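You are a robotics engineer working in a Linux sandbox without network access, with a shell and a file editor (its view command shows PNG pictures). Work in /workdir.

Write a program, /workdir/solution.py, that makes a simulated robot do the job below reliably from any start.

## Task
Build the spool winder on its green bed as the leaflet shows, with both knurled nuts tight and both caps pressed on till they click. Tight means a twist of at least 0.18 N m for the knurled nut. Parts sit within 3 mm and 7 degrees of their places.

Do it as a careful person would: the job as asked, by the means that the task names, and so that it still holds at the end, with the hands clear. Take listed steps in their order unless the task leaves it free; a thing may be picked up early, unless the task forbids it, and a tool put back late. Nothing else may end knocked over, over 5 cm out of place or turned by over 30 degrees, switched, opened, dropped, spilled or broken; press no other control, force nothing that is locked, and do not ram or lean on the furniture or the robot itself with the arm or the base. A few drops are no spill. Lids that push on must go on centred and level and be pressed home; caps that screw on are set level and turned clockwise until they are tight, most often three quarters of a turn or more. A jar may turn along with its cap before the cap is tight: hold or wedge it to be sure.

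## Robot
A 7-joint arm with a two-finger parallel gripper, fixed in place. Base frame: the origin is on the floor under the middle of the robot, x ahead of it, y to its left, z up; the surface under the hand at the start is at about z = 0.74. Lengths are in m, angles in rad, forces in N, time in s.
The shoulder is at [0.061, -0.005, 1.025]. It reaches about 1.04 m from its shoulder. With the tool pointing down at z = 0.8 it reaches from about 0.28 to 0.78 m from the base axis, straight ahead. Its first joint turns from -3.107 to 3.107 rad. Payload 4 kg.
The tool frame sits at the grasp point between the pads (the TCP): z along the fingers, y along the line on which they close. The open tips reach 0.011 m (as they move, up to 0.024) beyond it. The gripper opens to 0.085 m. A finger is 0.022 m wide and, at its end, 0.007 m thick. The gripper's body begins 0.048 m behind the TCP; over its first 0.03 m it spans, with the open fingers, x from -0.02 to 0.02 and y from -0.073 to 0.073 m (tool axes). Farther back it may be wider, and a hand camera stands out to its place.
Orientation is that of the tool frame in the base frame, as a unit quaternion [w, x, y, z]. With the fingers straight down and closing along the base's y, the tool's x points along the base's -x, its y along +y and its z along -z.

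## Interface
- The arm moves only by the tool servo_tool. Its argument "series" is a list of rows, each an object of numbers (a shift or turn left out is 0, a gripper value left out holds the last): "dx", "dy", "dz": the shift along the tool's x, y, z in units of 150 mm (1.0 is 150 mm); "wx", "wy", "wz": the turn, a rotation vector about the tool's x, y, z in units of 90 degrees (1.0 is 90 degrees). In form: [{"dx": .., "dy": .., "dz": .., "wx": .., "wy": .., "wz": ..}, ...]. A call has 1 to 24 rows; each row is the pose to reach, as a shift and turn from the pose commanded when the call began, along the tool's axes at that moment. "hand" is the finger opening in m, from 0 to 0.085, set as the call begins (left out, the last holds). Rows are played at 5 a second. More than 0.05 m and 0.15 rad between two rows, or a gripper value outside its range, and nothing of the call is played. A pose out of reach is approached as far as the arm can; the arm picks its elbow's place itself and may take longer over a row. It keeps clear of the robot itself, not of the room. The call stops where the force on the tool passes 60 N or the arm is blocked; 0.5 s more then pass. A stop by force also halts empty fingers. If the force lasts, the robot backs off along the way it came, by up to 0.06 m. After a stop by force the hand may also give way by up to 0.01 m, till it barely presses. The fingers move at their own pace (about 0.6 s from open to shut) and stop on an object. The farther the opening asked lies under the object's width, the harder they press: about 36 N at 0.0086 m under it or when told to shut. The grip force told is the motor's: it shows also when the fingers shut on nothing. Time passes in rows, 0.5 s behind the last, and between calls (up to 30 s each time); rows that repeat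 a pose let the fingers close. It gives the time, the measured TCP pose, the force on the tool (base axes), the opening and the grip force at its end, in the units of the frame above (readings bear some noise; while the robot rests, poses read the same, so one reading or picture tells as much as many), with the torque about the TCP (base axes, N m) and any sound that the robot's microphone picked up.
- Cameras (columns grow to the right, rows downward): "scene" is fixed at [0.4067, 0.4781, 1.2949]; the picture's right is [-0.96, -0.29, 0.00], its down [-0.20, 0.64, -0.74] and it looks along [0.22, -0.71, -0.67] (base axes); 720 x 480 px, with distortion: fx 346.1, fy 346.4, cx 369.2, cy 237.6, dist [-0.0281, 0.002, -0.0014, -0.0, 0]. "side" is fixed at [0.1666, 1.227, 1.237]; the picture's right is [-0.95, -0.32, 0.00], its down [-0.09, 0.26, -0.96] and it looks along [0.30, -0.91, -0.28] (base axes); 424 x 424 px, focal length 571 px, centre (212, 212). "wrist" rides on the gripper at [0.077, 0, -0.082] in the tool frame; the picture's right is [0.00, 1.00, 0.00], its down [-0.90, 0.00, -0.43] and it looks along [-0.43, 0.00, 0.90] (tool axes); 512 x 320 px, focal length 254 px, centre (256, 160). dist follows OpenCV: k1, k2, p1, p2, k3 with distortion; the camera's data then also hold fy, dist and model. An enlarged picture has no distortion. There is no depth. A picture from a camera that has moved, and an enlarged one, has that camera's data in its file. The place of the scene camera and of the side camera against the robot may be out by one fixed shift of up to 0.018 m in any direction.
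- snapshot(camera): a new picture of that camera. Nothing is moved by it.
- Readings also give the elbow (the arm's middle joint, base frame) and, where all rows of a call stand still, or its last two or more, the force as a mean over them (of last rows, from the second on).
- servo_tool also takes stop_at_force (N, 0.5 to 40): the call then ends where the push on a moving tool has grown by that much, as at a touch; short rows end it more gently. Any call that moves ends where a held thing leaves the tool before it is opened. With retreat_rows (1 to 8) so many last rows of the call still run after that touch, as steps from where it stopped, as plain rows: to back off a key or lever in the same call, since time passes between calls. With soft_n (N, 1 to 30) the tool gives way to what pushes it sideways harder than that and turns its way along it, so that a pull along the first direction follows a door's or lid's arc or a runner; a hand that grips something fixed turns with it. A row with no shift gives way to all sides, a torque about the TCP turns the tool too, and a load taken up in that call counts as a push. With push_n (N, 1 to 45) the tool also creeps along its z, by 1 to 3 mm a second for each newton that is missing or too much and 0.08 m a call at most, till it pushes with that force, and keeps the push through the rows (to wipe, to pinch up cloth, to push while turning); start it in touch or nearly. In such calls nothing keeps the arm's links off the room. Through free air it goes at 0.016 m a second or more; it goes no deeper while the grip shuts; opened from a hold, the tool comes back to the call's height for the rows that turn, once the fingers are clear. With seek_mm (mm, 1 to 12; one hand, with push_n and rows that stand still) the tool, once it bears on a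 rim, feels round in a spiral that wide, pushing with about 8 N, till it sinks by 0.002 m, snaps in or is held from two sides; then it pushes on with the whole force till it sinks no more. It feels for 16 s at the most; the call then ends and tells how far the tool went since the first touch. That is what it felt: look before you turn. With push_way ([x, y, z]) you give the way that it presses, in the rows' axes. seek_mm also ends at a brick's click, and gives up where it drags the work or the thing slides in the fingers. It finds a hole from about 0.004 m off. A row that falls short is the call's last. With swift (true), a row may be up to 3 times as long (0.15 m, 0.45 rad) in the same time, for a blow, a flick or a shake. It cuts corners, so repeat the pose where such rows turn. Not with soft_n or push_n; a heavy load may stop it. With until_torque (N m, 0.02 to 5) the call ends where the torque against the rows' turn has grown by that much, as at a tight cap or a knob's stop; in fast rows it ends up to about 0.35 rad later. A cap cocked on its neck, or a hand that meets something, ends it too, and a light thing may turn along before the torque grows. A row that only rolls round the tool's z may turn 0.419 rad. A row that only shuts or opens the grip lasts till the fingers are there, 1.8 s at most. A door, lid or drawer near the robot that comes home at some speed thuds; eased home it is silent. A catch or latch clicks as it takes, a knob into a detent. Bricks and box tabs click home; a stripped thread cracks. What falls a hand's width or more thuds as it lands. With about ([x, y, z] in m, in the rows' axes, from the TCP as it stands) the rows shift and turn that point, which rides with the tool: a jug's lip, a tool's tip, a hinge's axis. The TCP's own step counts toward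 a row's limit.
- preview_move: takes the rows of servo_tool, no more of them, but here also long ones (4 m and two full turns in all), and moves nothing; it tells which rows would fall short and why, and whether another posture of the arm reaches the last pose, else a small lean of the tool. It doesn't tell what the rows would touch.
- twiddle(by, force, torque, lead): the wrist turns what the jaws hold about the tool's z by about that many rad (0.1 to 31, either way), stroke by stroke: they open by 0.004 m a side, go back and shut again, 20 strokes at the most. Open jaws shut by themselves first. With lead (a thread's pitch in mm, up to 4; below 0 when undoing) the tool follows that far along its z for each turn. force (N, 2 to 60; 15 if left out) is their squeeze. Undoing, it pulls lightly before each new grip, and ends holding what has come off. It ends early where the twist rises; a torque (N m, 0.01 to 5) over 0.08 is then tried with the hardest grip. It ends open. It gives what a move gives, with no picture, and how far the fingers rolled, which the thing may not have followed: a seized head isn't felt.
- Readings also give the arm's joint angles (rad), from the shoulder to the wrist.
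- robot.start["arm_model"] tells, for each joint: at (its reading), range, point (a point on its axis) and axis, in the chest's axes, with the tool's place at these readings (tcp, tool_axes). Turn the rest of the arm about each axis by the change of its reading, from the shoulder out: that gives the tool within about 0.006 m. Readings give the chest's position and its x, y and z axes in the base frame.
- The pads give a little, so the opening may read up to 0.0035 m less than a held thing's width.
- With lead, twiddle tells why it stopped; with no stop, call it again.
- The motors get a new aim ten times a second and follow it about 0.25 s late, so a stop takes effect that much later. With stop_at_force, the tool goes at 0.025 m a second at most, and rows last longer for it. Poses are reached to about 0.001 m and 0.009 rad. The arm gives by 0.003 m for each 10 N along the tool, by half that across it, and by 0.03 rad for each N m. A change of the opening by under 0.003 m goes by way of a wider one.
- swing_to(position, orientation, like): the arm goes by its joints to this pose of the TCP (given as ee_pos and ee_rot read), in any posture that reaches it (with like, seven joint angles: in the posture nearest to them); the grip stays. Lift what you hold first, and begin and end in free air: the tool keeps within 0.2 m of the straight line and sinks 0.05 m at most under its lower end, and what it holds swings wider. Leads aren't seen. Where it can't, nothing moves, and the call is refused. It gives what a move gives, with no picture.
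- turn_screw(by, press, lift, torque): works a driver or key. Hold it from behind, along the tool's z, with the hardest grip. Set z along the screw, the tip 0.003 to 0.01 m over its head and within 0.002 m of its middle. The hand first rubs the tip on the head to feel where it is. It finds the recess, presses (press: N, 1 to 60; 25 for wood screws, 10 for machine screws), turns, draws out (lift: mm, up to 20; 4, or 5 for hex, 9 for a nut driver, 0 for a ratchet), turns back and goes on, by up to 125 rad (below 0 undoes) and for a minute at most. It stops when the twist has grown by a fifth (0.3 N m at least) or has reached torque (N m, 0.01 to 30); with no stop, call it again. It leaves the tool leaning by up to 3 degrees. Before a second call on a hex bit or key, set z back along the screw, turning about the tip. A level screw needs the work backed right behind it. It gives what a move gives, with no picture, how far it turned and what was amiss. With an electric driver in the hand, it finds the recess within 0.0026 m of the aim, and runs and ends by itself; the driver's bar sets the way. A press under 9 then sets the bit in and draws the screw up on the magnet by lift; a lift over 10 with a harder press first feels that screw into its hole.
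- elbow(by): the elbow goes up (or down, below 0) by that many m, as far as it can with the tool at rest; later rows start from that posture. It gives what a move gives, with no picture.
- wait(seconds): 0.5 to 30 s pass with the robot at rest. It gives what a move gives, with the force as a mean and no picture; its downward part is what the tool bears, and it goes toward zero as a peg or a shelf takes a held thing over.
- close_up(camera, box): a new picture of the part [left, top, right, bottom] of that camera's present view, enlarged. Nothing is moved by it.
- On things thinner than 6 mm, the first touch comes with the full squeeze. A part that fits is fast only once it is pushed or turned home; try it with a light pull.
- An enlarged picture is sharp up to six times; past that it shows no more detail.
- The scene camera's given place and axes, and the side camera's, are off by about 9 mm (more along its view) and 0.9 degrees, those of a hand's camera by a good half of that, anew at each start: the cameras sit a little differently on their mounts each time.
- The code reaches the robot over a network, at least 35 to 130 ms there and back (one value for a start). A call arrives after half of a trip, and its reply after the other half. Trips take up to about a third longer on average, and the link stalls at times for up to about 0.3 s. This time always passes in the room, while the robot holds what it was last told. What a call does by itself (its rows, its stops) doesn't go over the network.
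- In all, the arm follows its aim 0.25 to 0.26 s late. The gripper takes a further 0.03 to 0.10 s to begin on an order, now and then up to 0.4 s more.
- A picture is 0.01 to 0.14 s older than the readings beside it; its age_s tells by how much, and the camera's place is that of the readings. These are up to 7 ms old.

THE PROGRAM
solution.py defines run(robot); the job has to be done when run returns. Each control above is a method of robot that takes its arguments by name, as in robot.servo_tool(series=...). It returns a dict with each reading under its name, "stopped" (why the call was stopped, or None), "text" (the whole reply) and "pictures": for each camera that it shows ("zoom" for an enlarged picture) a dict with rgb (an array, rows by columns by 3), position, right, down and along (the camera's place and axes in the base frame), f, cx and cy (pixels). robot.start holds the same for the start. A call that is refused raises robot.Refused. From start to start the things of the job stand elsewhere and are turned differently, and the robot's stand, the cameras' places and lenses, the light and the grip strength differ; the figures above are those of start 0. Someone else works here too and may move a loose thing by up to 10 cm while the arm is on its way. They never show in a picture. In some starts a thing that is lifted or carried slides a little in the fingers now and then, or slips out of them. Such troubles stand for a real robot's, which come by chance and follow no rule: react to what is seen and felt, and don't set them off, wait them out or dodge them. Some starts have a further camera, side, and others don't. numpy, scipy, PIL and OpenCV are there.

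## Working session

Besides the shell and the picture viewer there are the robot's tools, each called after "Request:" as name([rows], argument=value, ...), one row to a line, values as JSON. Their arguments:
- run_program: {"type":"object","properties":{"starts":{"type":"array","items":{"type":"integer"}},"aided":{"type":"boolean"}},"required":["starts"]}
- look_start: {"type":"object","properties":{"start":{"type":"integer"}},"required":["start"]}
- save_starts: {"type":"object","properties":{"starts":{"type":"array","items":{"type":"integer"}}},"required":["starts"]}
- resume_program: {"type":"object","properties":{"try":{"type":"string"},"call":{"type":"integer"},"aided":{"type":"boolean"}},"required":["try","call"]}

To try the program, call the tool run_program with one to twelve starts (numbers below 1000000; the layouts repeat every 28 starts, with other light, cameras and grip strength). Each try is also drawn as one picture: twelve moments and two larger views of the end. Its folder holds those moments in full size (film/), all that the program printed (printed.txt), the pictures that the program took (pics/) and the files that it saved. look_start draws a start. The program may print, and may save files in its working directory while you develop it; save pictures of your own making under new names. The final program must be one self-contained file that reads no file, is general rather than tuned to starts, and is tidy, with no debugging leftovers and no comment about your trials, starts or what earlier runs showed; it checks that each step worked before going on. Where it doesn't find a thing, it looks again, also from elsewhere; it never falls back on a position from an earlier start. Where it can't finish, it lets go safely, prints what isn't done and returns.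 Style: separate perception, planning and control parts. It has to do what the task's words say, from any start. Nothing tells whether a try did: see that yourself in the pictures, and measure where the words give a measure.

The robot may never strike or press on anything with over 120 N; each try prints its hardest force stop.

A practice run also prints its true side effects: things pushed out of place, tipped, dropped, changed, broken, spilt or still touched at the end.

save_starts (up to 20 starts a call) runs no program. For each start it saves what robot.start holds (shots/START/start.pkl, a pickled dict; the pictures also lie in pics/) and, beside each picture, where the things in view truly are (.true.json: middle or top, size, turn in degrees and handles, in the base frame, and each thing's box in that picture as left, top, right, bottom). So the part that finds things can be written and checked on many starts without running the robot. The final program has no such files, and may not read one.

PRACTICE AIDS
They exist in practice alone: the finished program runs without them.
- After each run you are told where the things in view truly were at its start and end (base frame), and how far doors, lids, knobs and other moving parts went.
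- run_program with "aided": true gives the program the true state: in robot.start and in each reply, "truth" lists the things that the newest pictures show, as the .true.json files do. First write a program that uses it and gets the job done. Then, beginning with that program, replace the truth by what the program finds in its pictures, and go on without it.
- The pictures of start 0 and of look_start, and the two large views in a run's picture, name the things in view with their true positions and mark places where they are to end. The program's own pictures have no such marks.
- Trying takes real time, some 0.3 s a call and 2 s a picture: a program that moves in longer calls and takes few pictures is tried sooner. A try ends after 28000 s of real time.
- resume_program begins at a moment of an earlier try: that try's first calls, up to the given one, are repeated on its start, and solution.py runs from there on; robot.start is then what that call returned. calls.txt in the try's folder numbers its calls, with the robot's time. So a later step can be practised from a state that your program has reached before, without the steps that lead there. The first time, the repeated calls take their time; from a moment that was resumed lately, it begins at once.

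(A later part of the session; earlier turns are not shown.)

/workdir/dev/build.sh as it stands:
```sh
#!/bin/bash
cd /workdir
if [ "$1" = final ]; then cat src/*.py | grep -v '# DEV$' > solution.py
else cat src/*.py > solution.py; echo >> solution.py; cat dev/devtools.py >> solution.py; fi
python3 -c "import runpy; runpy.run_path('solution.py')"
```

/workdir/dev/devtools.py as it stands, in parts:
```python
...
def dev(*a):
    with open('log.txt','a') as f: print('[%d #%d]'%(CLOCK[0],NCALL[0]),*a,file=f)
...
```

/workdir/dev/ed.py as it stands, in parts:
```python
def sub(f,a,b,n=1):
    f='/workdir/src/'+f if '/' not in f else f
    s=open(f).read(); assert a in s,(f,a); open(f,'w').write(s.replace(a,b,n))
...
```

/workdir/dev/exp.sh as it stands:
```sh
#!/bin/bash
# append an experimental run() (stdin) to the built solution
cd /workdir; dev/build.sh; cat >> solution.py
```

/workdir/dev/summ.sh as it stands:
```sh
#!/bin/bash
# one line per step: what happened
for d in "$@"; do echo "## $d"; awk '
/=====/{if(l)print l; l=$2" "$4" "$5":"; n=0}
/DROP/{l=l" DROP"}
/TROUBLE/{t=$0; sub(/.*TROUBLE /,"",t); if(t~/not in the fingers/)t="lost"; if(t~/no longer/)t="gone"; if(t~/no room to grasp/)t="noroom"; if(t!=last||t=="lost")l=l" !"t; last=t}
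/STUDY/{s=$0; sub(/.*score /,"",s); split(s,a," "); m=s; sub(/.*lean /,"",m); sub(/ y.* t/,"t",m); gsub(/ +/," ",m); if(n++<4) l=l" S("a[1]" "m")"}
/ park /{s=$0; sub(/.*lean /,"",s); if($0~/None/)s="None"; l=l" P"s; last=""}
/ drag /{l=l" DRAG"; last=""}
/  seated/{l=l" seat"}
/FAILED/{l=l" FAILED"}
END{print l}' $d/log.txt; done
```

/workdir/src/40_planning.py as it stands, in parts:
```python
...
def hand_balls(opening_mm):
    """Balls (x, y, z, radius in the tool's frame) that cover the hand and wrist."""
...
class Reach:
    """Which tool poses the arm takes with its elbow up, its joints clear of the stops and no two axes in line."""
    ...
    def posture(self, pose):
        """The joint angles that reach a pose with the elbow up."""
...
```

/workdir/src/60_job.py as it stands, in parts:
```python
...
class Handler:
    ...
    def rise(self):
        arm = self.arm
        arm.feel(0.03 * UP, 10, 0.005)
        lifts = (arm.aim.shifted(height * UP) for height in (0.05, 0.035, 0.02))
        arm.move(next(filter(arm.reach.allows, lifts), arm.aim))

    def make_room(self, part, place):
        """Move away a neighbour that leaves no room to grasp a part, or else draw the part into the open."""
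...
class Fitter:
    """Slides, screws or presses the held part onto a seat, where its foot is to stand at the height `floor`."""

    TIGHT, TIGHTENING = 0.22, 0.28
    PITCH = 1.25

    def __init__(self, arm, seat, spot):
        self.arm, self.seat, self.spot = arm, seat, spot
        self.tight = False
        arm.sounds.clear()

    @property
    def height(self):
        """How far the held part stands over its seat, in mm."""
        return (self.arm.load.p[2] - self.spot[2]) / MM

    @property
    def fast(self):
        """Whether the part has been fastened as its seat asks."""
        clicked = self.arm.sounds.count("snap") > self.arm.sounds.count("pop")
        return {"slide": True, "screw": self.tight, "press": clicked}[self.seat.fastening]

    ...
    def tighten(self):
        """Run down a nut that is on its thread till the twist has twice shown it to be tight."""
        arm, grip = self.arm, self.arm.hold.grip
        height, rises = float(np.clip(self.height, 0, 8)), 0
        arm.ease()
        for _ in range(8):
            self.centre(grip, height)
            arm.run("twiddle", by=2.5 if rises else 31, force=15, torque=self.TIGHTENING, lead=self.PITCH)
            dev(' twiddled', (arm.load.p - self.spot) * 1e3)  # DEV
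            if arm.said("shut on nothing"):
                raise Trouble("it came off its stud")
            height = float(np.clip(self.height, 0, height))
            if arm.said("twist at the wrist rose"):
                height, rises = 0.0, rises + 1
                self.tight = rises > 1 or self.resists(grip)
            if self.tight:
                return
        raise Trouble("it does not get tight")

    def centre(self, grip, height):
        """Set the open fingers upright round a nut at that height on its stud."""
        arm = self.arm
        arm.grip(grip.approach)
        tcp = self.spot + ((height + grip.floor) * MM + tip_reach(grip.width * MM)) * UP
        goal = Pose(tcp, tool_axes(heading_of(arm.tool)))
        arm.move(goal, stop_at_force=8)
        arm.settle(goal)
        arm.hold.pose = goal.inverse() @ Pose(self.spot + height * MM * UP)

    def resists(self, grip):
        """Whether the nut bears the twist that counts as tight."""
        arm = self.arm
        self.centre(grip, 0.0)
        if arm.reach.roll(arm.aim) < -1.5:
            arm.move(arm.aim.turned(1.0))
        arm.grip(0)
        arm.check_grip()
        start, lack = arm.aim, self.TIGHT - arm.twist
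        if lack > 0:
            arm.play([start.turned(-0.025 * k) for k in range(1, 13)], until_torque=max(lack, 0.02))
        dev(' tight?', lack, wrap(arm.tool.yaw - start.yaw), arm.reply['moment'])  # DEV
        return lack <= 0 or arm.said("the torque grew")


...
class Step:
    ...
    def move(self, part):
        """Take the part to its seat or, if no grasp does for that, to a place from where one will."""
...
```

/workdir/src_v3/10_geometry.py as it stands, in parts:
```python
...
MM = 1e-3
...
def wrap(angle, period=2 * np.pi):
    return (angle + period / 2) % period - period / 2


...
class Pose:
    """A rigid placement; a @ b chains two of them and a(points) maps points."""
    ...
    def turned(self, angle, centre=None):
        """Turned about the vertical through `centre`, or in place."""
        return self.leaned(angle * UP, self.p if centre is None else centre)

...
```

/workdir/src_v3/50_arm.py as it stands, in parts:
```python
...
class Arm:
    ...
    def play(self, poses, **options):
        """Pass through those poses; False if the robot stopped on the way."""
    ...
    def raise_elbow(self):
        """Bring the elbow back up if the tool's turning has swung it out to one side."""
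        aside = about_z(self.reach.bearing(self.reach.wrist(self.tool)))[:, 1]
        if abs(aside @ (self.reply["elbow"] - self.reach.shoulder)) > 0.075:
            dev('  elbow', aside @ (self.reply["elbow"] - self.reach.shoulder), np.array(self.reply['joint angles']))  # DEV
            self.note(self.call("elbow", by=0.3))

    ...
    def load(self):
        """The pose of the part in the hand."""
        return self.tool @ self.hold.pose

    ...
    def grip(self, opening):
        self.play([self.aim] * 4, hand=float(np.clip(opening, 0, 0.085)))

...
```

Request:
resume_program(try="030_start120", call=368)

```text
start 120: the program crashed; ended at 783 s after 0 calls; force stops 0; side effects: none; picture: runs/031_start120/film.png
truly, at the start (base frame, m): large gear middle [0.47, 0.24, 0.767], turned -161.0 degrees; medium gear middle [0.367, 0.029, 0.748], turned -153.0 degrees; spindle gear middle [0.681, 0.257, 0.777], turned 95.0 degrees; gear bridge middle [0.692, -0.016, 0.756], turned -91.0 degrees; spacer middle [0.425, 0.105, 0.748], turned -60.0 degrees; spacer middle [0.555, -0.398, 0.748], turned 13.0 degrees; crank handle middle [0.616, 0.15, 0.76], turned 118.0 degrees; bare spool middle [0.421, -0.096, 0.76], turned 4.0 degrees; thread guide middle [0.69, -0.305, 0.774], turned -90.0 degrees; cone disc middle [0.738, -0.105, 0.745], turned 74.0 degrees; silk cone middle [0.463, -0.293, 0.777], turned -169.0 degrees; knurled nut middle [0.674, -0.183, 0.747], turned 73.0 degrees; knurled nut middle [0.605, -0.331, 0.747], turned 75.0 degrees; crank cap middle [0.44, -0.014, 0.747], turned -166.0 degrees; spool cap middle [0.536, -0.176, 0.747], turned -13.0 degrees
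truly, at the end (base frame, m): large gear middle [0.47, 0.24, 0.767], turned -161.0 degrees; medium gear middle [0.367, 0.029, 0.748], turned -153.0 degrees; spindle gear middle [0.681, 0.257, 0.777], turned 95.0 degrees; gear bridge middle [0.529, -0.011, 0.772], turned -90.0 degrees; spacer middle [0.53, -0.108, 0.76], turned -80.0 degrees; spacer middle [0.53, 0.086, 0.76], turned -56.0 degrees; crank handle middle [0.616, 0.15, 0.76], turned 118.0 degrees; bare spool middle [0.421, -0.096, 0.76], turned 4.0 degrees; thread guide middle [0.69, -0.305, 0.774], turned -90.0 degrees; cone disc middle [0.738, -0.105, 0.745], turned 74.0 degrees; silk cone middle [0.463, -0.293, 0.777], turned -169.0 degrees; knurled nut middle [0.674, -0.183, 0.747], turned 73.0 degrees; knurled nut middle [0.53, 0.086, 0.783], turned -87.0 degrees; crank cap middle [0.44, -0.014, 0.747], turned -166.0 degrees; spool cap middle [0.536, -0.176, 0.747], turned -13.0 degrees; floss card middle [0.509, 0.397, 0.763], turned -90.0 degrees
Traceback (most recent call last):
  File "solution.py", line 2530, in run
    arm=Arm(robot)
  File "solution.py", line 1646, in __init__
    self.camera_on_tool = self.tool.inverse() @ View(robot.start["pictures"]["wrist"], Pose()).given
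                                                     ~~~~~~~~~~~~~~~~~~~~~~~^^^^^^^^^
KeyError: 'wrist'
```

```bash
cd /workdir; cat > /tmp/e.py <<'E'
def run(robot):
    st=pickle.load(open('/workdir/shots/8/start.pkl','rb')); reach=Reach(st); r=robot.start
    w,x,y,z=r['ee_rot']; tool=Pose(r['ee_pos'],Rotation.from_quat([x,y,z,w]).as_matrix())
    print('true',np.round(r['joint angles'],2),'model',np.round(reach.posture(tool),2),tool.p,r['elbow'])
    print(st['arm_model']['range'])
E
dev/exp.sh < /tmp/e.py
```

```text
(no output)
```

Request:
resume_program(try="030_start120", call=368)

```text
start 120: the program ran to its end; ended at 783 s after 0 calls; force stops 0; side effects: none; picture: runs/032_start120/film.png
truly, at the start (base frame, m): large gear middle [0.47, 0.24, 0.767], turned -161.0 degrees; medium gear middle [0.367, 0.029, 0.748], turned -153.0 degrees; spindle gear middle [0.681, 0.257, 0.777], turned 95.0 degrees; gear bridge middle [0.692, -0.016, 0.756], turned -91.0 degrees; spacer middle [0.425, 0.105, 0.748], turned -60.0 degrees; spacer middle [0.555, -0.398, 0.748], turned 13.0 degrees; crank handle middle [0.616, 0.15, 0.76], turned 118.0 degrees; bare spool middle [0.421, -0.096, 0.76], turned 4.0 degrees; thread guide middle [0.69, -0.305, 0.774], turned -90.0 degrees; cone disc middle [0.738, -0.105, 0.745], turned 74.0 degrees; silk cone middle [0.463, -0.293, 0.777], turned -169.0 degrees; knurled nut middle [0.674, -0.183, 0.747], turned 73.0 degrees; knurled nut middle [0.605, -0.331, 0.747], turned 75.0 degrees; crank cap middle [0.44, -0.014, 0.747], turned -166.0 degrees; spool cap middle [0.536, -0.176, 0.747], turned -13.0 degrees
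truly, at the end (base frame, m): large gear middle [0.47, 0.24, 0.767], turned -161.0 degrees; medium gear middle [0.367, 0.029, 0.748], turned -153.0 degrees; spindle gear middle [0.681, 0.257, 0.777], turned 95.0 degrees; gear bridge middle [0.529, -0.011, 0.772], turned -90.0 degrees; spacer middle [0.53, 0.086, 0.76], turned -56.0 degrees; crank handle middle [0.616, 0.15, 0.76], turned 118.0 degrees; bare spool middle [0.421, -0.096, 0.76], turned 4.0 degrees; thread guide middle [0.69, -0.305, 0.774], turned -90.0 degrees; cone disc middle [0.738, -0.105, 0.745], turned 74.0 degrees; silk cone middle [0.463, -0.293, 0.777], turned -169.0 degrees; knurled nut middle [0.674, -0.183, 0.747], turned 73.0 degrees; knurled nut middle [0.53, 0.086, 0.783], turned -87.0 degrees; crank cap middle [0.44, -0.014, 0.747], turned -166.0 degrees; spool cap middle [0.536, -0.176, 0.747], turned -13.0 degrees; floss card middle [0.509, 0.397, 0.763], turned -90.0 degrees; floss card middle [0.581, 0.397, 0.763], turned -90.0 degrees
true [ 0.78  0.84  1.02  1.72 -0.81  1.06 -2.91] model [0.18 0.63 0.   1.72 0.   0.79 2.68] [0.53 0.09 0.83] [0.2901, 0.2174, 1.3013]
[[-3.05433, 3.05433], [-2.19911, 2.19911], [-3.05433, 3.05433], [0.03491, 2.53073], [-3.05433, 3.05433], [-2.04204, 2.04204], [-3.05433, 3.05433]]
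```

```bash
cd /workdir; python3 - <<'E'
exec(open('dev/ed.py').read())
sub('50_arm.py','''    @property
    def balls(self):
        balls = hand_balls(round(self.opening / MM))''','''    def unwind(self, most):
        """Turn the tool back in place if it has rolled by more than that angle."""
        joint = self.reply["joint angles"][6]
        roll = joint + wrap(self.reach.roll(self.tool) - joint)
        excess = roll - np.clip(roll, -most, most)
        if excess:
            dev('  unwind', roll, joint)  # DEV
            self.play([self.aim.turned(-angle) for angle in np.linspace(0, excess, int(abs(excess) / 0.1) + 3)])
            self.raise_elbow()

    @property
    def balls(self):
        balls = hand_balls(round(self.opening / MM))''')
sub('60_job.py','''        arm.move(next(filter(arm.reach.allows, lifts), arm.aim))
''','''        arm.move(next(filter(arm.reach.allows, lifts), arm.aim))
        arm.unwind(Reach.ROLL_LIMIT - 0.1)
''')
sub('60_job.py','''        arm.grip(grip.approach)
        tcp = self.spot''','''        arm.grip(grip.approach)
        arm.unwind(2.0)
        tcp = self.spot''')
sub('60_job.py','''        if arm.reach.roll(arm.aim) < -1.5:
            arm.move(arm.aim.turned(1.0))
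''','')
sub('60_job.py','''    TIGHT, TIGHTENING = 0.22, 0.28
    PITCH = 1.25
''','''    TIGHT, TIGHTENING = 0.21, 0.28       # N m: the twist that a nut has to bear, and the most that is asked for
    LEVER = 0.0115                       # the twist that the pads hand on to a nut for each N of their squeeze
    PITCH = 1.25
''')
sub('60_job.py','''        height, rises = float(np.clip(self.height, 0, 8)), 0
''','''        height, rises = float(np.clip(self.height, 0, 8)), 0
        torque = float(np.clip(self.LEVER * arm.reply["grip_force"], self.TIGHT, self.TIGHTENING))
''')
sub('60_job.py','torque=self.TIGHTENING, lead','torque=torque, lead')
sub('60_job.py',"dev(' twiddled', (arm.load.p - self.spot) * 1e3)","dev(' twiddled', torque, (arm.load.p - self.spot) * 1e3, arm.reply['joint angles'][6])")
E
echo '{"drop": {"medium gear":[0.5,1.0], "spacer":[0.6,1.0], "knurled nut":[0.6,1.0], "thread guide":[0.6,1.0], "crank handle":[0.3,1.0], "spool cap":[0.6,0.95], "crank cap":[0.6,0.95], "bare spool":[0.6,0.95]}, "moves":14}' > dev/hook.json; dev/exp.sh < dev/drop_run.py
```

```text
(no output)
```

Request:
run_program(starts=[120,6,11,4], aided=true)

```text
start 120: the program ran to its end; ended at 2877 s after 1290 calls; force stops 0; side effects: none; picture: runs/033_start120/film.png
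truly, at the start (base frame, m): large gear middle [0.47, 0.24, 0.767], turned -161.0 degrees; medium gear middle [0.367, 0.029, 0.748], turned -153.0 degrees; spindle gear middle [0.681, 0.257, 0.777], turned 95.0 degrees; gear bridge middle [0.692, -0.016, 0.756], turned -91.0 degrees; spacer middle [0.425, 0.105, 0.748], turned -60.0 degrees; spacer middle [0.555, -0.398, 0.748], turned 13.0 degrees; crank handle middle [0.616, 0.15, 0.76], turned 118.0 degrees; bare spool middle [0.421, -0.096, 0.76], turned 4.0 degrees; thread guide middle [0.69, -0.305, 0.774], turned -90.0 degrees; cone disc middle [0.738, -0.105, 0.745], turned 74.0 degrees; silk cone middle [0.463, -0.293, 0.777], turned -169.0 degrees; knurled nut middle [0.674, -0.183, 0.747], turned 73.0 degrees; knurled nut middle [0.605, -0.331, 0.747], turned 75.0 degrees; crank cap middle [0.44, -0.014, 0.747], turned -166.0 degrees; spool cap middle [0.536, -0.176, 0.747], turned -13.0 degrees
truly, at the end (base frame, m): large gear middle [0.53, 0.035, 0.779], turned 90.0 degrees; medium gear middle [0.53, -0.023, 0.76], turned -81.0 degrees; spindle gear middle [0.53, -0.059, 0.789], turned -27.0 degrees; gear bridge middle [0.529, -0.012, 0.772], turned -90.0 degrees; spacer middle [0.53, -0.108, 0.76], turned -120.0 degrees; spacer middle [0.529, 0.086, 0.76], turned 137.0 degrees; crank handle middle [0.53, 0.012, 0.816], turned -90.0 degrees; bare spool middle [0.53, -0.059, 0.798], turned -82.0 degrees; thread guide middle [0.597, -0.032, 0.786], turned -89.0 degrees; cone disc middle [0.591, -0.102, 0.757], turned 63.0 degrees; silk cone middle [0.59, -0.102, 0.799], turned -149.0 degrees; knurled nut middle [0.53, -0.108, 0.783], turned -138.0 degrees; knurled nut middle [0.53, 0.086,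 0.783], turned -59.0 degrees; crank cap middle [0.53, 0.035, 0.814], turned 10.0 degrees; spool cap middle [0.53, -0.059, 0.826], turned -9.0 degrees; spool winder leaflet middle [0.879, -0.02, 0.873], turned -90.0 degrees
medium gear: it is not in the fingers
spacer: it is not in the fingers
knurled nut: it is not in the fingers
knurled nut: it is not in the fingers
knurled nut: it is not in the fingers
thread guide: it is not in the fingers
crank handle: it is not in the fingers
bare spool: it is not in the fingers
crank cap: it is not in the fingers
spool cap: it is not in the fingers

start 6: the program ran to its end; ended at 3094 s after 1355 calls; force stops 0; side effects: none; picture: runs/033_start6/film.png
truly, at the start (base frame, m): large gear middle [0.509, 0.269, 0.767], turned 94.0 degrees; medium gear middle [0.727, 0.357, 0.748], turned 48.0 degrees; spindle gear middle [0.659, 0.277, 0.777], turned -42.0 degrees; gear bridge middle [0.74, 0.08, 0.756], turned -90.0 degrees; spacer middle [0.789, -0.043, 0.748], turned 143.0 degrees; spacer middle [0.677, -0.181, 0.748], turned 125.0 degrees; crank handle middle [0.583, 0.355, 0.76], turned 154.0 degrees; bare spool middle [0.726, -0.103, 0.76], turned -1.0 degrees; thread guide middle [0.74, -0.205, 0.774], turned -90.0 degrees; cone disc middle [0.851, -0.236, 0.745], turned -77.0 degrees; silk cone middle [0.639, -0.262, 0.777], turned 19.0 degrees; knurled nut middle [0.601, -0.195, 0.747], turned -130.0 degrees; knurled nut middle [0.602, -0.127, 0.747], turned 2.0 degrees; crank cap middle [0.484, 0.113, 0.747], turned -36.0 degrees; spool cap middle [0.426, 0.039, 0.747], turned 90.0 degrees; floss card middle [0.559, 0.497, 0.763], turned -90.0 degrees
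truly, at the end (base frame, m): large gear middle [0.58, 0.135, 0.779], turned 104.0 degrees; medium gear middle [0.58, 0.077, 0.76], turned 57.0 degrees; spindle gear middle [0.58, 0.04, 0.789], turned 31.0 degrees; gear bridge middle [0.579, 0.088, 0.772], turned -90.0 degrees; spacer middle [0.58, 0.187, 0.76], turned 43.0 degrees; spacer middle [0.579, -0.008, 0.76], turned 105.0 degrees; crank handle middle [0.585, 0.112, 0.816], turned -77.0 degrees; bare spool middle [0.579, 0.041, 0.798], turned 14.0 degrees; thread guide middle [0.647, 0.068, 0.786], turned 89.0 degrees; cone disc middle [0.641, -0.002, 0.757], turned 149.0 degrees; silk cone middle [0.64, -0.001, 0.799], turned -30.0 degrees; knurled nut middle [0.58, -0.008, 0.783], turned 32.0 degrees; knurled nut middle [0.58, 0.186, 0.783], turned -55.0 degrees; crank cap middle [0.58, 0.135, 0.814], turned 127.0 degrees; spool cap middle [0.58, 0.04, 0.826], turned 79.0 degrees; spool winder leaflet middle [0.932, 0.069, 0.873], turned -90.0 degrees
medium gear: it is not in the fingers
spacer: the robot refused servo_tool: row 1 steps farther than a row can; nothing moved
knurled nut: it is not in the fingers
thread guide: it is not in the fingers
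crank handle: it is not in the fingers
bare spool: it is not in the fingers
crank cap: it is not in the fingers
crank cap: it is no longer where it was
crank cap: it is no longer where it was
crank cap: it does not click
crank cap: it does not click
crank cap: it does not click
spool cap: it is not in the fingers

start 11: the program ran to its end; ended at 2403 s after 1089 calls; force stops 0; side effects: none; picture: runs/033_start11/film.png
truly, at the start (base frame, m): large gear middle [0.517, 0.408, 0.767], turned 124.0 degrees; medium gear middle [0.575, 0.307, 0.748], turned -84.0 degrees; spindle gear middle [0.718, 0.411, 0.777], turned 125.0 degrees; gear bridge middle [0.69, 0.133, 0.756], turned -93.0 degrees; spacer middle [0.573, -0.167, 0.748], turned 136.0 degrees; spacer middle [0.632, -0.099, 0.748], turned -26.0 degrees; crank handle middle [0.655, 0.3, 0.76], turned 90.0 degrees; bare spool middle [0.379, -0.012, 0.76], turned -108.0 degrees; thread guide middle [0.69, -0.155, 0.774], turned -90.0 degrees; cone disc middle [0.678, -0.039, 0.745], turned 111.0 degrees; silk cone middle [0.382, 0.159, 0.777], turned 163.0 degrees; knurled nut middle [0.339, -0.154, 0.747], turned -141.0 degrees; knurled nut middle [0.441, 0.247, 0.747], turned 59.0 degrees; crank cap middle [0.423, 0.084, 0.747], turned -73.0 degrees; spool cap middle [0.741, 0.138, 0.747], turned 61.0 degrees
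truly, at the end (base frame, m): large gear middle [0.53, 0.186, 0.779], turned 90.0 degrees; medium gear middle [0.53, 0.128, 0.76], turned 80.0 degrees; spindle gear middle [0.53, 0.091, 0.789], turned 118.0 degrees; gear bridge middle [0.53, 0.139, 0.772], turned -90.0 degrees; spacer middle [0.53, 0.043, 0.76], turned -165.0 degrees; spacer middle [0.53, 0.237, 0.76], turned 167.0 degrees; crank handle middle [0.53, 0.162, 0.816], turned -90.0 degrees; bare spool middle [0.53, 0.091, 0.798], turned -41.0 degrees; thread guide middle [0.597, 0.119, 0.786], turned 90.0 degrees; cone disc middle [0.591, 0.049, 0.757], turned 108.0 degrees; silk cone middle [0.59, 0.049, 0.799], turned 143.0 degrees; knurled nut middle [0.53, 0.236, 0.783], turned 27.0 degrees; knurled nut middle [0.53, 0.042, 0.783], turned -179.0 degrees; crank cap middle [0.53, 0.185, 0.814], turned 177.0 degrees; spool cap middle [0.53, 0.091, 0.826], turned 87.0 degrees; spool winder leaflet middle [0.872, 0.123, 0.873], turned -92.0 degrees
medium gear: it is not in the fingers
spacer: it is not in the fingers
knurled nut: it is not in the fingers
thread guide: it is not in the fingers
thread guide: it is no longer where it was
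crank handle: it is not in the fingers
bare spool: it is not in the fingers
crank cap: it is not in the fingers
spool cap: it is not in the fingers

start 4: the program ran to its end; ended at 4699 s after 1908 calls; force stops 0; side effects: none; picture: runs/033_start4/film.png
truly, at the start (base frame, m): large gear middle [0.524, 0.429, 0.767], turned 112.0 degrees; medium gear middle [0.656, 0.322, 0.748], turned -103.0 degrees; spindle gear middle [0.302, 0.241, 0.777], turned -94.0 degrees; gear bridge middle [0.69, 0.13, 0.756], turned -90.0 degrees; spacer middle [0.419, -0.198, 0.748], turned 43.0 degrees; spacer middle [0.735, 0.004, 0.748], turned 92.0 degrees; crank handle middle [0.645, 0.45, 0.76], turned 46.0 degrees; bare spool middle [0.386, -0.114, 0.76], turned 17.0 degrees; thread guide middle [0.69, -0.155, 0.774], turned -90.0 degrees; cone disc middle [0.662, -0.232, 0.745], turned -162.0 degrees; silk cone middle [0.674, -0.062, 0.777], turned -62.0 degrees; knurled nut middle [0.594, -0.13, 0.747], turned 129.0 degrees; knurled nut middle [0.52, -0.086, 0.747], turned -18.0 degrees; crank cap middle [0.388, 0.111, 0.747], turned 43.0 degrees; spool cap middle [0.741, 0.127, 0.747], turned -137.0 degrees
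truly, at the end (base frame, m): large gear middle [0.53, 0.185, 0.779], turned 90.0 degrees; medium gear middle [0.53, 0.127, 0.76], turned -61.0 degrees; spindle gear middle [0.53, 0.091, 0.789], turned -60.0 degrees; gear bridge middle [0.531, 0.139, 0.772], turned -90.0 degrees; spacer middle [0.53, 0.043, 0.76], turned 112.0 degrees; spacer middle [0.53, 0.236, 0.76], turned 179.0 degrees; crank handle middle [0.529, 0.162, 0.816], turned -91.0 degrees; bare spool middle [0.529, 0.091, 0.798], turned -177.0 degrees; thread guide middle [0.597, 0.119, 0.786], turned 94.0 degrees; cone disc middle [0.59, 0.048, 0.757], turned 154.0 degrees; silk cone middle [0.59, 0.049, 0.799], turned -42.0 degrees; knurled nut middle [0.53, 0.042, 0.783], turned 114.0 degrees; knurled nut middle [0.53, 0.236, 0.783], turned 171.0 degrees; crank cap middle [0.53, 0.185, 0.814], turned 29.0 degrees; spool cap middle [0.572, 0.074, 0.76], turned -160.0 degrees; spool winder leaflet middle [0.879, 0.13, 0.873], turned -90.0 degrees
medium gear: it is not in the fingers
spacer: it is not in the fingers
knurled nut: it is not in the fingers
knurled nut: its thread does not catch
knurled nut: its thread does not catch
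knurled nut: its thread does not catch
knurled nut: its thread does not catch
knurled nut: its thread does not catch
knurled nut: its thread does not catch
knurled nut: its thread does not catch
knurled nut: its thread does not catch
knurled nut: its thread does not catch
knurled nut: its thread does not catch
knurled nut: its thread does not catch
thread guide: it is not in the fingers
crank handle: it is not in the fingers
bare spool: it is not in the fingers
crank cap: it is not in the fingers
spool cap: it is not in the fingers
spool cap: there is no room to grasp it
spool cap: there is no room to grasp it
spool cap: there is no room to grasp it
spool cap: there is no room to grasp it
spool cap: there is no room to grasp it
spool cap: there is no room to grasp it
spool cap: there is no room to grasp it
spool cap: there is no room to grasp it
spool cap: there is no room to grasp it
spool cap: there is no room to grasp it
spool cap: there is no room to grasp it
spool cap: there is no room to grasp it
spool cap: there is no room to grasp it
```

```bash
cd /workdir; dev/summ.sh runs/033* | cut -c1-330
```

```text
## runs/033_start11
#74] large gear: seat
#98] medium gear: DROP !lost S(0.94 146 err[0 0 0]t146) P58 S(0.87 0 err[1 1 0]t0) seat
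#206] spindle gear: seat
#230] spacer : DROP !lost S(0.76 0 err[0 0 0]t0) seat
#292] spacer : seat
#315] cone disc: seat
#338] gear bridge: seat
#360] knurled nut: DROP !lost S(0.80 0 err[0 0 0]t0) seat
#438] knurled nut: seat
#489] thread guide: DROP !lost S(0.77 90 err[0 0 1]t90) PNone S(0.74 90 err[0 0 1]t90) P91 S(0.74 89 err[1 0 1]t90) !gone S(0.73 90 err[0 0 1]t90) seat seat
#684] crank handle: DROP !lost S(0.87 0 err[0 0 0]t0) seat
#743] bare spool: DROP !lost S(0.80 0 err[0 0 0]t0) seat
#803] silk cone: seat
#826] crank cap: DROP !lost S(0.79 87 err[0 0 1]t87) P35 S(0.87 0 err[0 0 1]t0) seat
#932] spool cap: DROP !lost S(0.86 89 err[0 0 1]t90) P90 S(0.80 90 err[0 1 0]t90) P14 S(0.86 0 err[0 0 0]t0) seat
## runs/033_start120
#72] large gear: seat
#100] medium gear: DROP !lost S(0.90 180 err[-1 0 0]t180) P90 S(0.79 90 err[0 0 0]t90) P29 S(0.86 0 err[0 0 0]t0) seat
#262] spindle gear: seat
#289] spacer : DROP !lost S(0.81 0 err[0 0 0]t180) seat
#352] spacer : seat
#376] cone disc: seat
#396] gear bridge: seat
#418] knurled nut: DROP !lost S(0.67 89 err[-1 0 0]t90) S(0.88 0 err[0 0 0]t0) P90 S(0.72 90 err[ 1 -1 0]t90) P13 S(0.78 0 err[0 0 0]t0) !lost !lost P90 P13 seat
#776] knurled nut: seat
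#834] thread guide: DROP !lost S(0.59 0 err[ 0 -1 0]t0) seat
#891] crank handle: DROP !lost S(0.81 92 err[0 0 1]t92) P18 S(0.85 0 err[-1 -1 0]t0) seat
#995] bare spool: DROP !lost S(0.72 90 err[ 0 -1 1]t90) P10 S(0.77 0 err[0 0 0]t180) seat
#1100] silk cone: seat
#1119] crank cap: DROP !lost S(0.79 90 err[0 0 0]t90) P17 S(0.74 0 err[-1 -1 1]t0) seat
#1223] spool cap: DROP !lost S(0.78 0 err[-1 -1 0]t0) seat
## runs/033_start4
#67] large gear: seat
#92] medium gear: DROP !lost S(0.86 0 err[0 0 0]t0) S(0.48 0 err[-1 0 0]t0)
#143] spindle gear: seat
#168] spacer : DROP !lost S(0.69 0 err[-1 1 0]t0) seat
#233] spacer : seat
#261] cone disc: seat
#284] gear bridge: seat
#309] knurled nut: DROP !lost S(0.72 90 err[-1 1 0]t90) P26 seat S(0.79 0 err[0 0 0]t0) !its thread does not catch P0 !its thread does not catch P0 !its thread does not catch P0 !its thread does not catch P0 !its thread does not catch P0 !its thread does not catch P0 !its thread does not catch P0 !its thread does not catch P0 !i
#1126] knurled nut: seat
#1176] thread guide: DROP !lost S(0.79 79 err[-1 1 0]t80) P95 S(0.73 90 err[0 0 1]t90) seat
#1283] crank handle: DROP !lost S(0.78 93 err[0 0 1]t92) P26 S(0.86 0 err[-1 1 0]t0) seat
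#1395] bare spool: DROP !lost S(0.13 90 err[296 127 1]t90) S(0.74 90 err[-1 1 1]t90) P20 S(0.67 0 err[-1 0 0]t0) seat
#1514] silk cone: seat
#1535] crank cap: DROP !lost S(0.77 0 err[-1 1 1]t0) seat
#1594] spool cap: DROP !lost S(0.81 88 err[-1 1 1]t88) !noroom S(0.78 88 err[0 1 0]t88) S(0.78 88 err[-1 1 1]t88) S(0.78 89 err[-1 1 1]t88) FAILED
## runs/033_start6
#75] large gear: seat
#107] medium gear: DROP !lost S(0.85 13 err[0 0 0]t12) P0 seat
#196] spindle gear: seat
#222] spacer : DROP !the robot refused servo_tool: row 1 steps farther than a row can; nothing moved S(0.15 42 err[-61 148 8]t0) S(0.66 0 err[-1 0 0]t0) seat
#303] spacer : seat
#330] cone disc: seat
#361] gear bridge: seat
#386] knurled nut: DROP !lost S(0.71 0 err[-1 0 0]t0) seat
#476] knurled nut: seat
#530] thread guide: DROP !lost S(0.52 0 err[ 0 -2 -3]t0) seat S(0.71 90 err[-1 -1 0]t90) P90 S(0.61 90 err[0 0 1]t90) seat S(0.54 5 err[-1 -1 -2]t0) seat seat
#736] crank handle: DROP !lost S(0.76 93 err[-1 -1 1]t92) P17 S(0.82 0 err[-1 0 0]t0) seat
#852] bare spool: DROP !lost S(0.73 90 err[0 0 1]t90) DRAG S(0.71 90 err[-1 0 1]t90) P90 S(0.68 89 err[-1 0 1]t90) P0 seat
#1013] silk cone: seat
#1035] crank cap: DROP !lost S(0.77 0 err[ 0 -1 1]t0) !gone S(0.69 0 err[ 0 -1 1]t0) S(0.70 0 err[ 0 -1 1]t0) P0 !it does not click P0 !it does not click P0 !it does not click P0 seat
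#1292] spool cap: DROP !lost S(0.76 0 err[-1 0 0]t0) seat
```

```bash
cd /workdir; ls; ls dev; wc -l src/*.py; cat dev/hook.json
```

```text
dev
pics
runs
shots
solution.py
src
src_v1
src_v2
src_v3
start0
bedfit0.py
bedfit1.py
build.sh
cal8.npy
data.py
devtools.py
dims.py
drag_test.py
drop_run.py
ed.py
exp.sh
final_028.py
hook.json
lib0.py
mont.py
nut_exp.py
plan_all.py
plan_fallen.py
rect.py
res.sh
resume.pkl
studies.py
study_test.py
summ.sh
t1.py
tab.py
tab2.py
    14 src/00_head.py
    88 src/10_geometry.py
    16 src/15_hand.py
   162 src/20_shapes.py
   185 src/25_kit.py
   175 src/30_view.py
   102 src/32_fitting.py
   152 src/33_fallen.py
   277 src/34_finding.py
   455 src/40_planning.py
   192 src/50_arm.py
   175 src/55_scout.py
   435 src/60_job.py
  2428 total
{"drop": {"medium gear":[0.5,1.0], "spacer":[0.6,1.0], "knurled nut":[0.6,1.0], "thread guide":[0.6,1.0], "crank handle":[0.3,1.0], "spool cap":[0.6,0.95], "crank cap":[0.6,0.95], "bare spool":[0.6,0.95]}, "moves":14}
```

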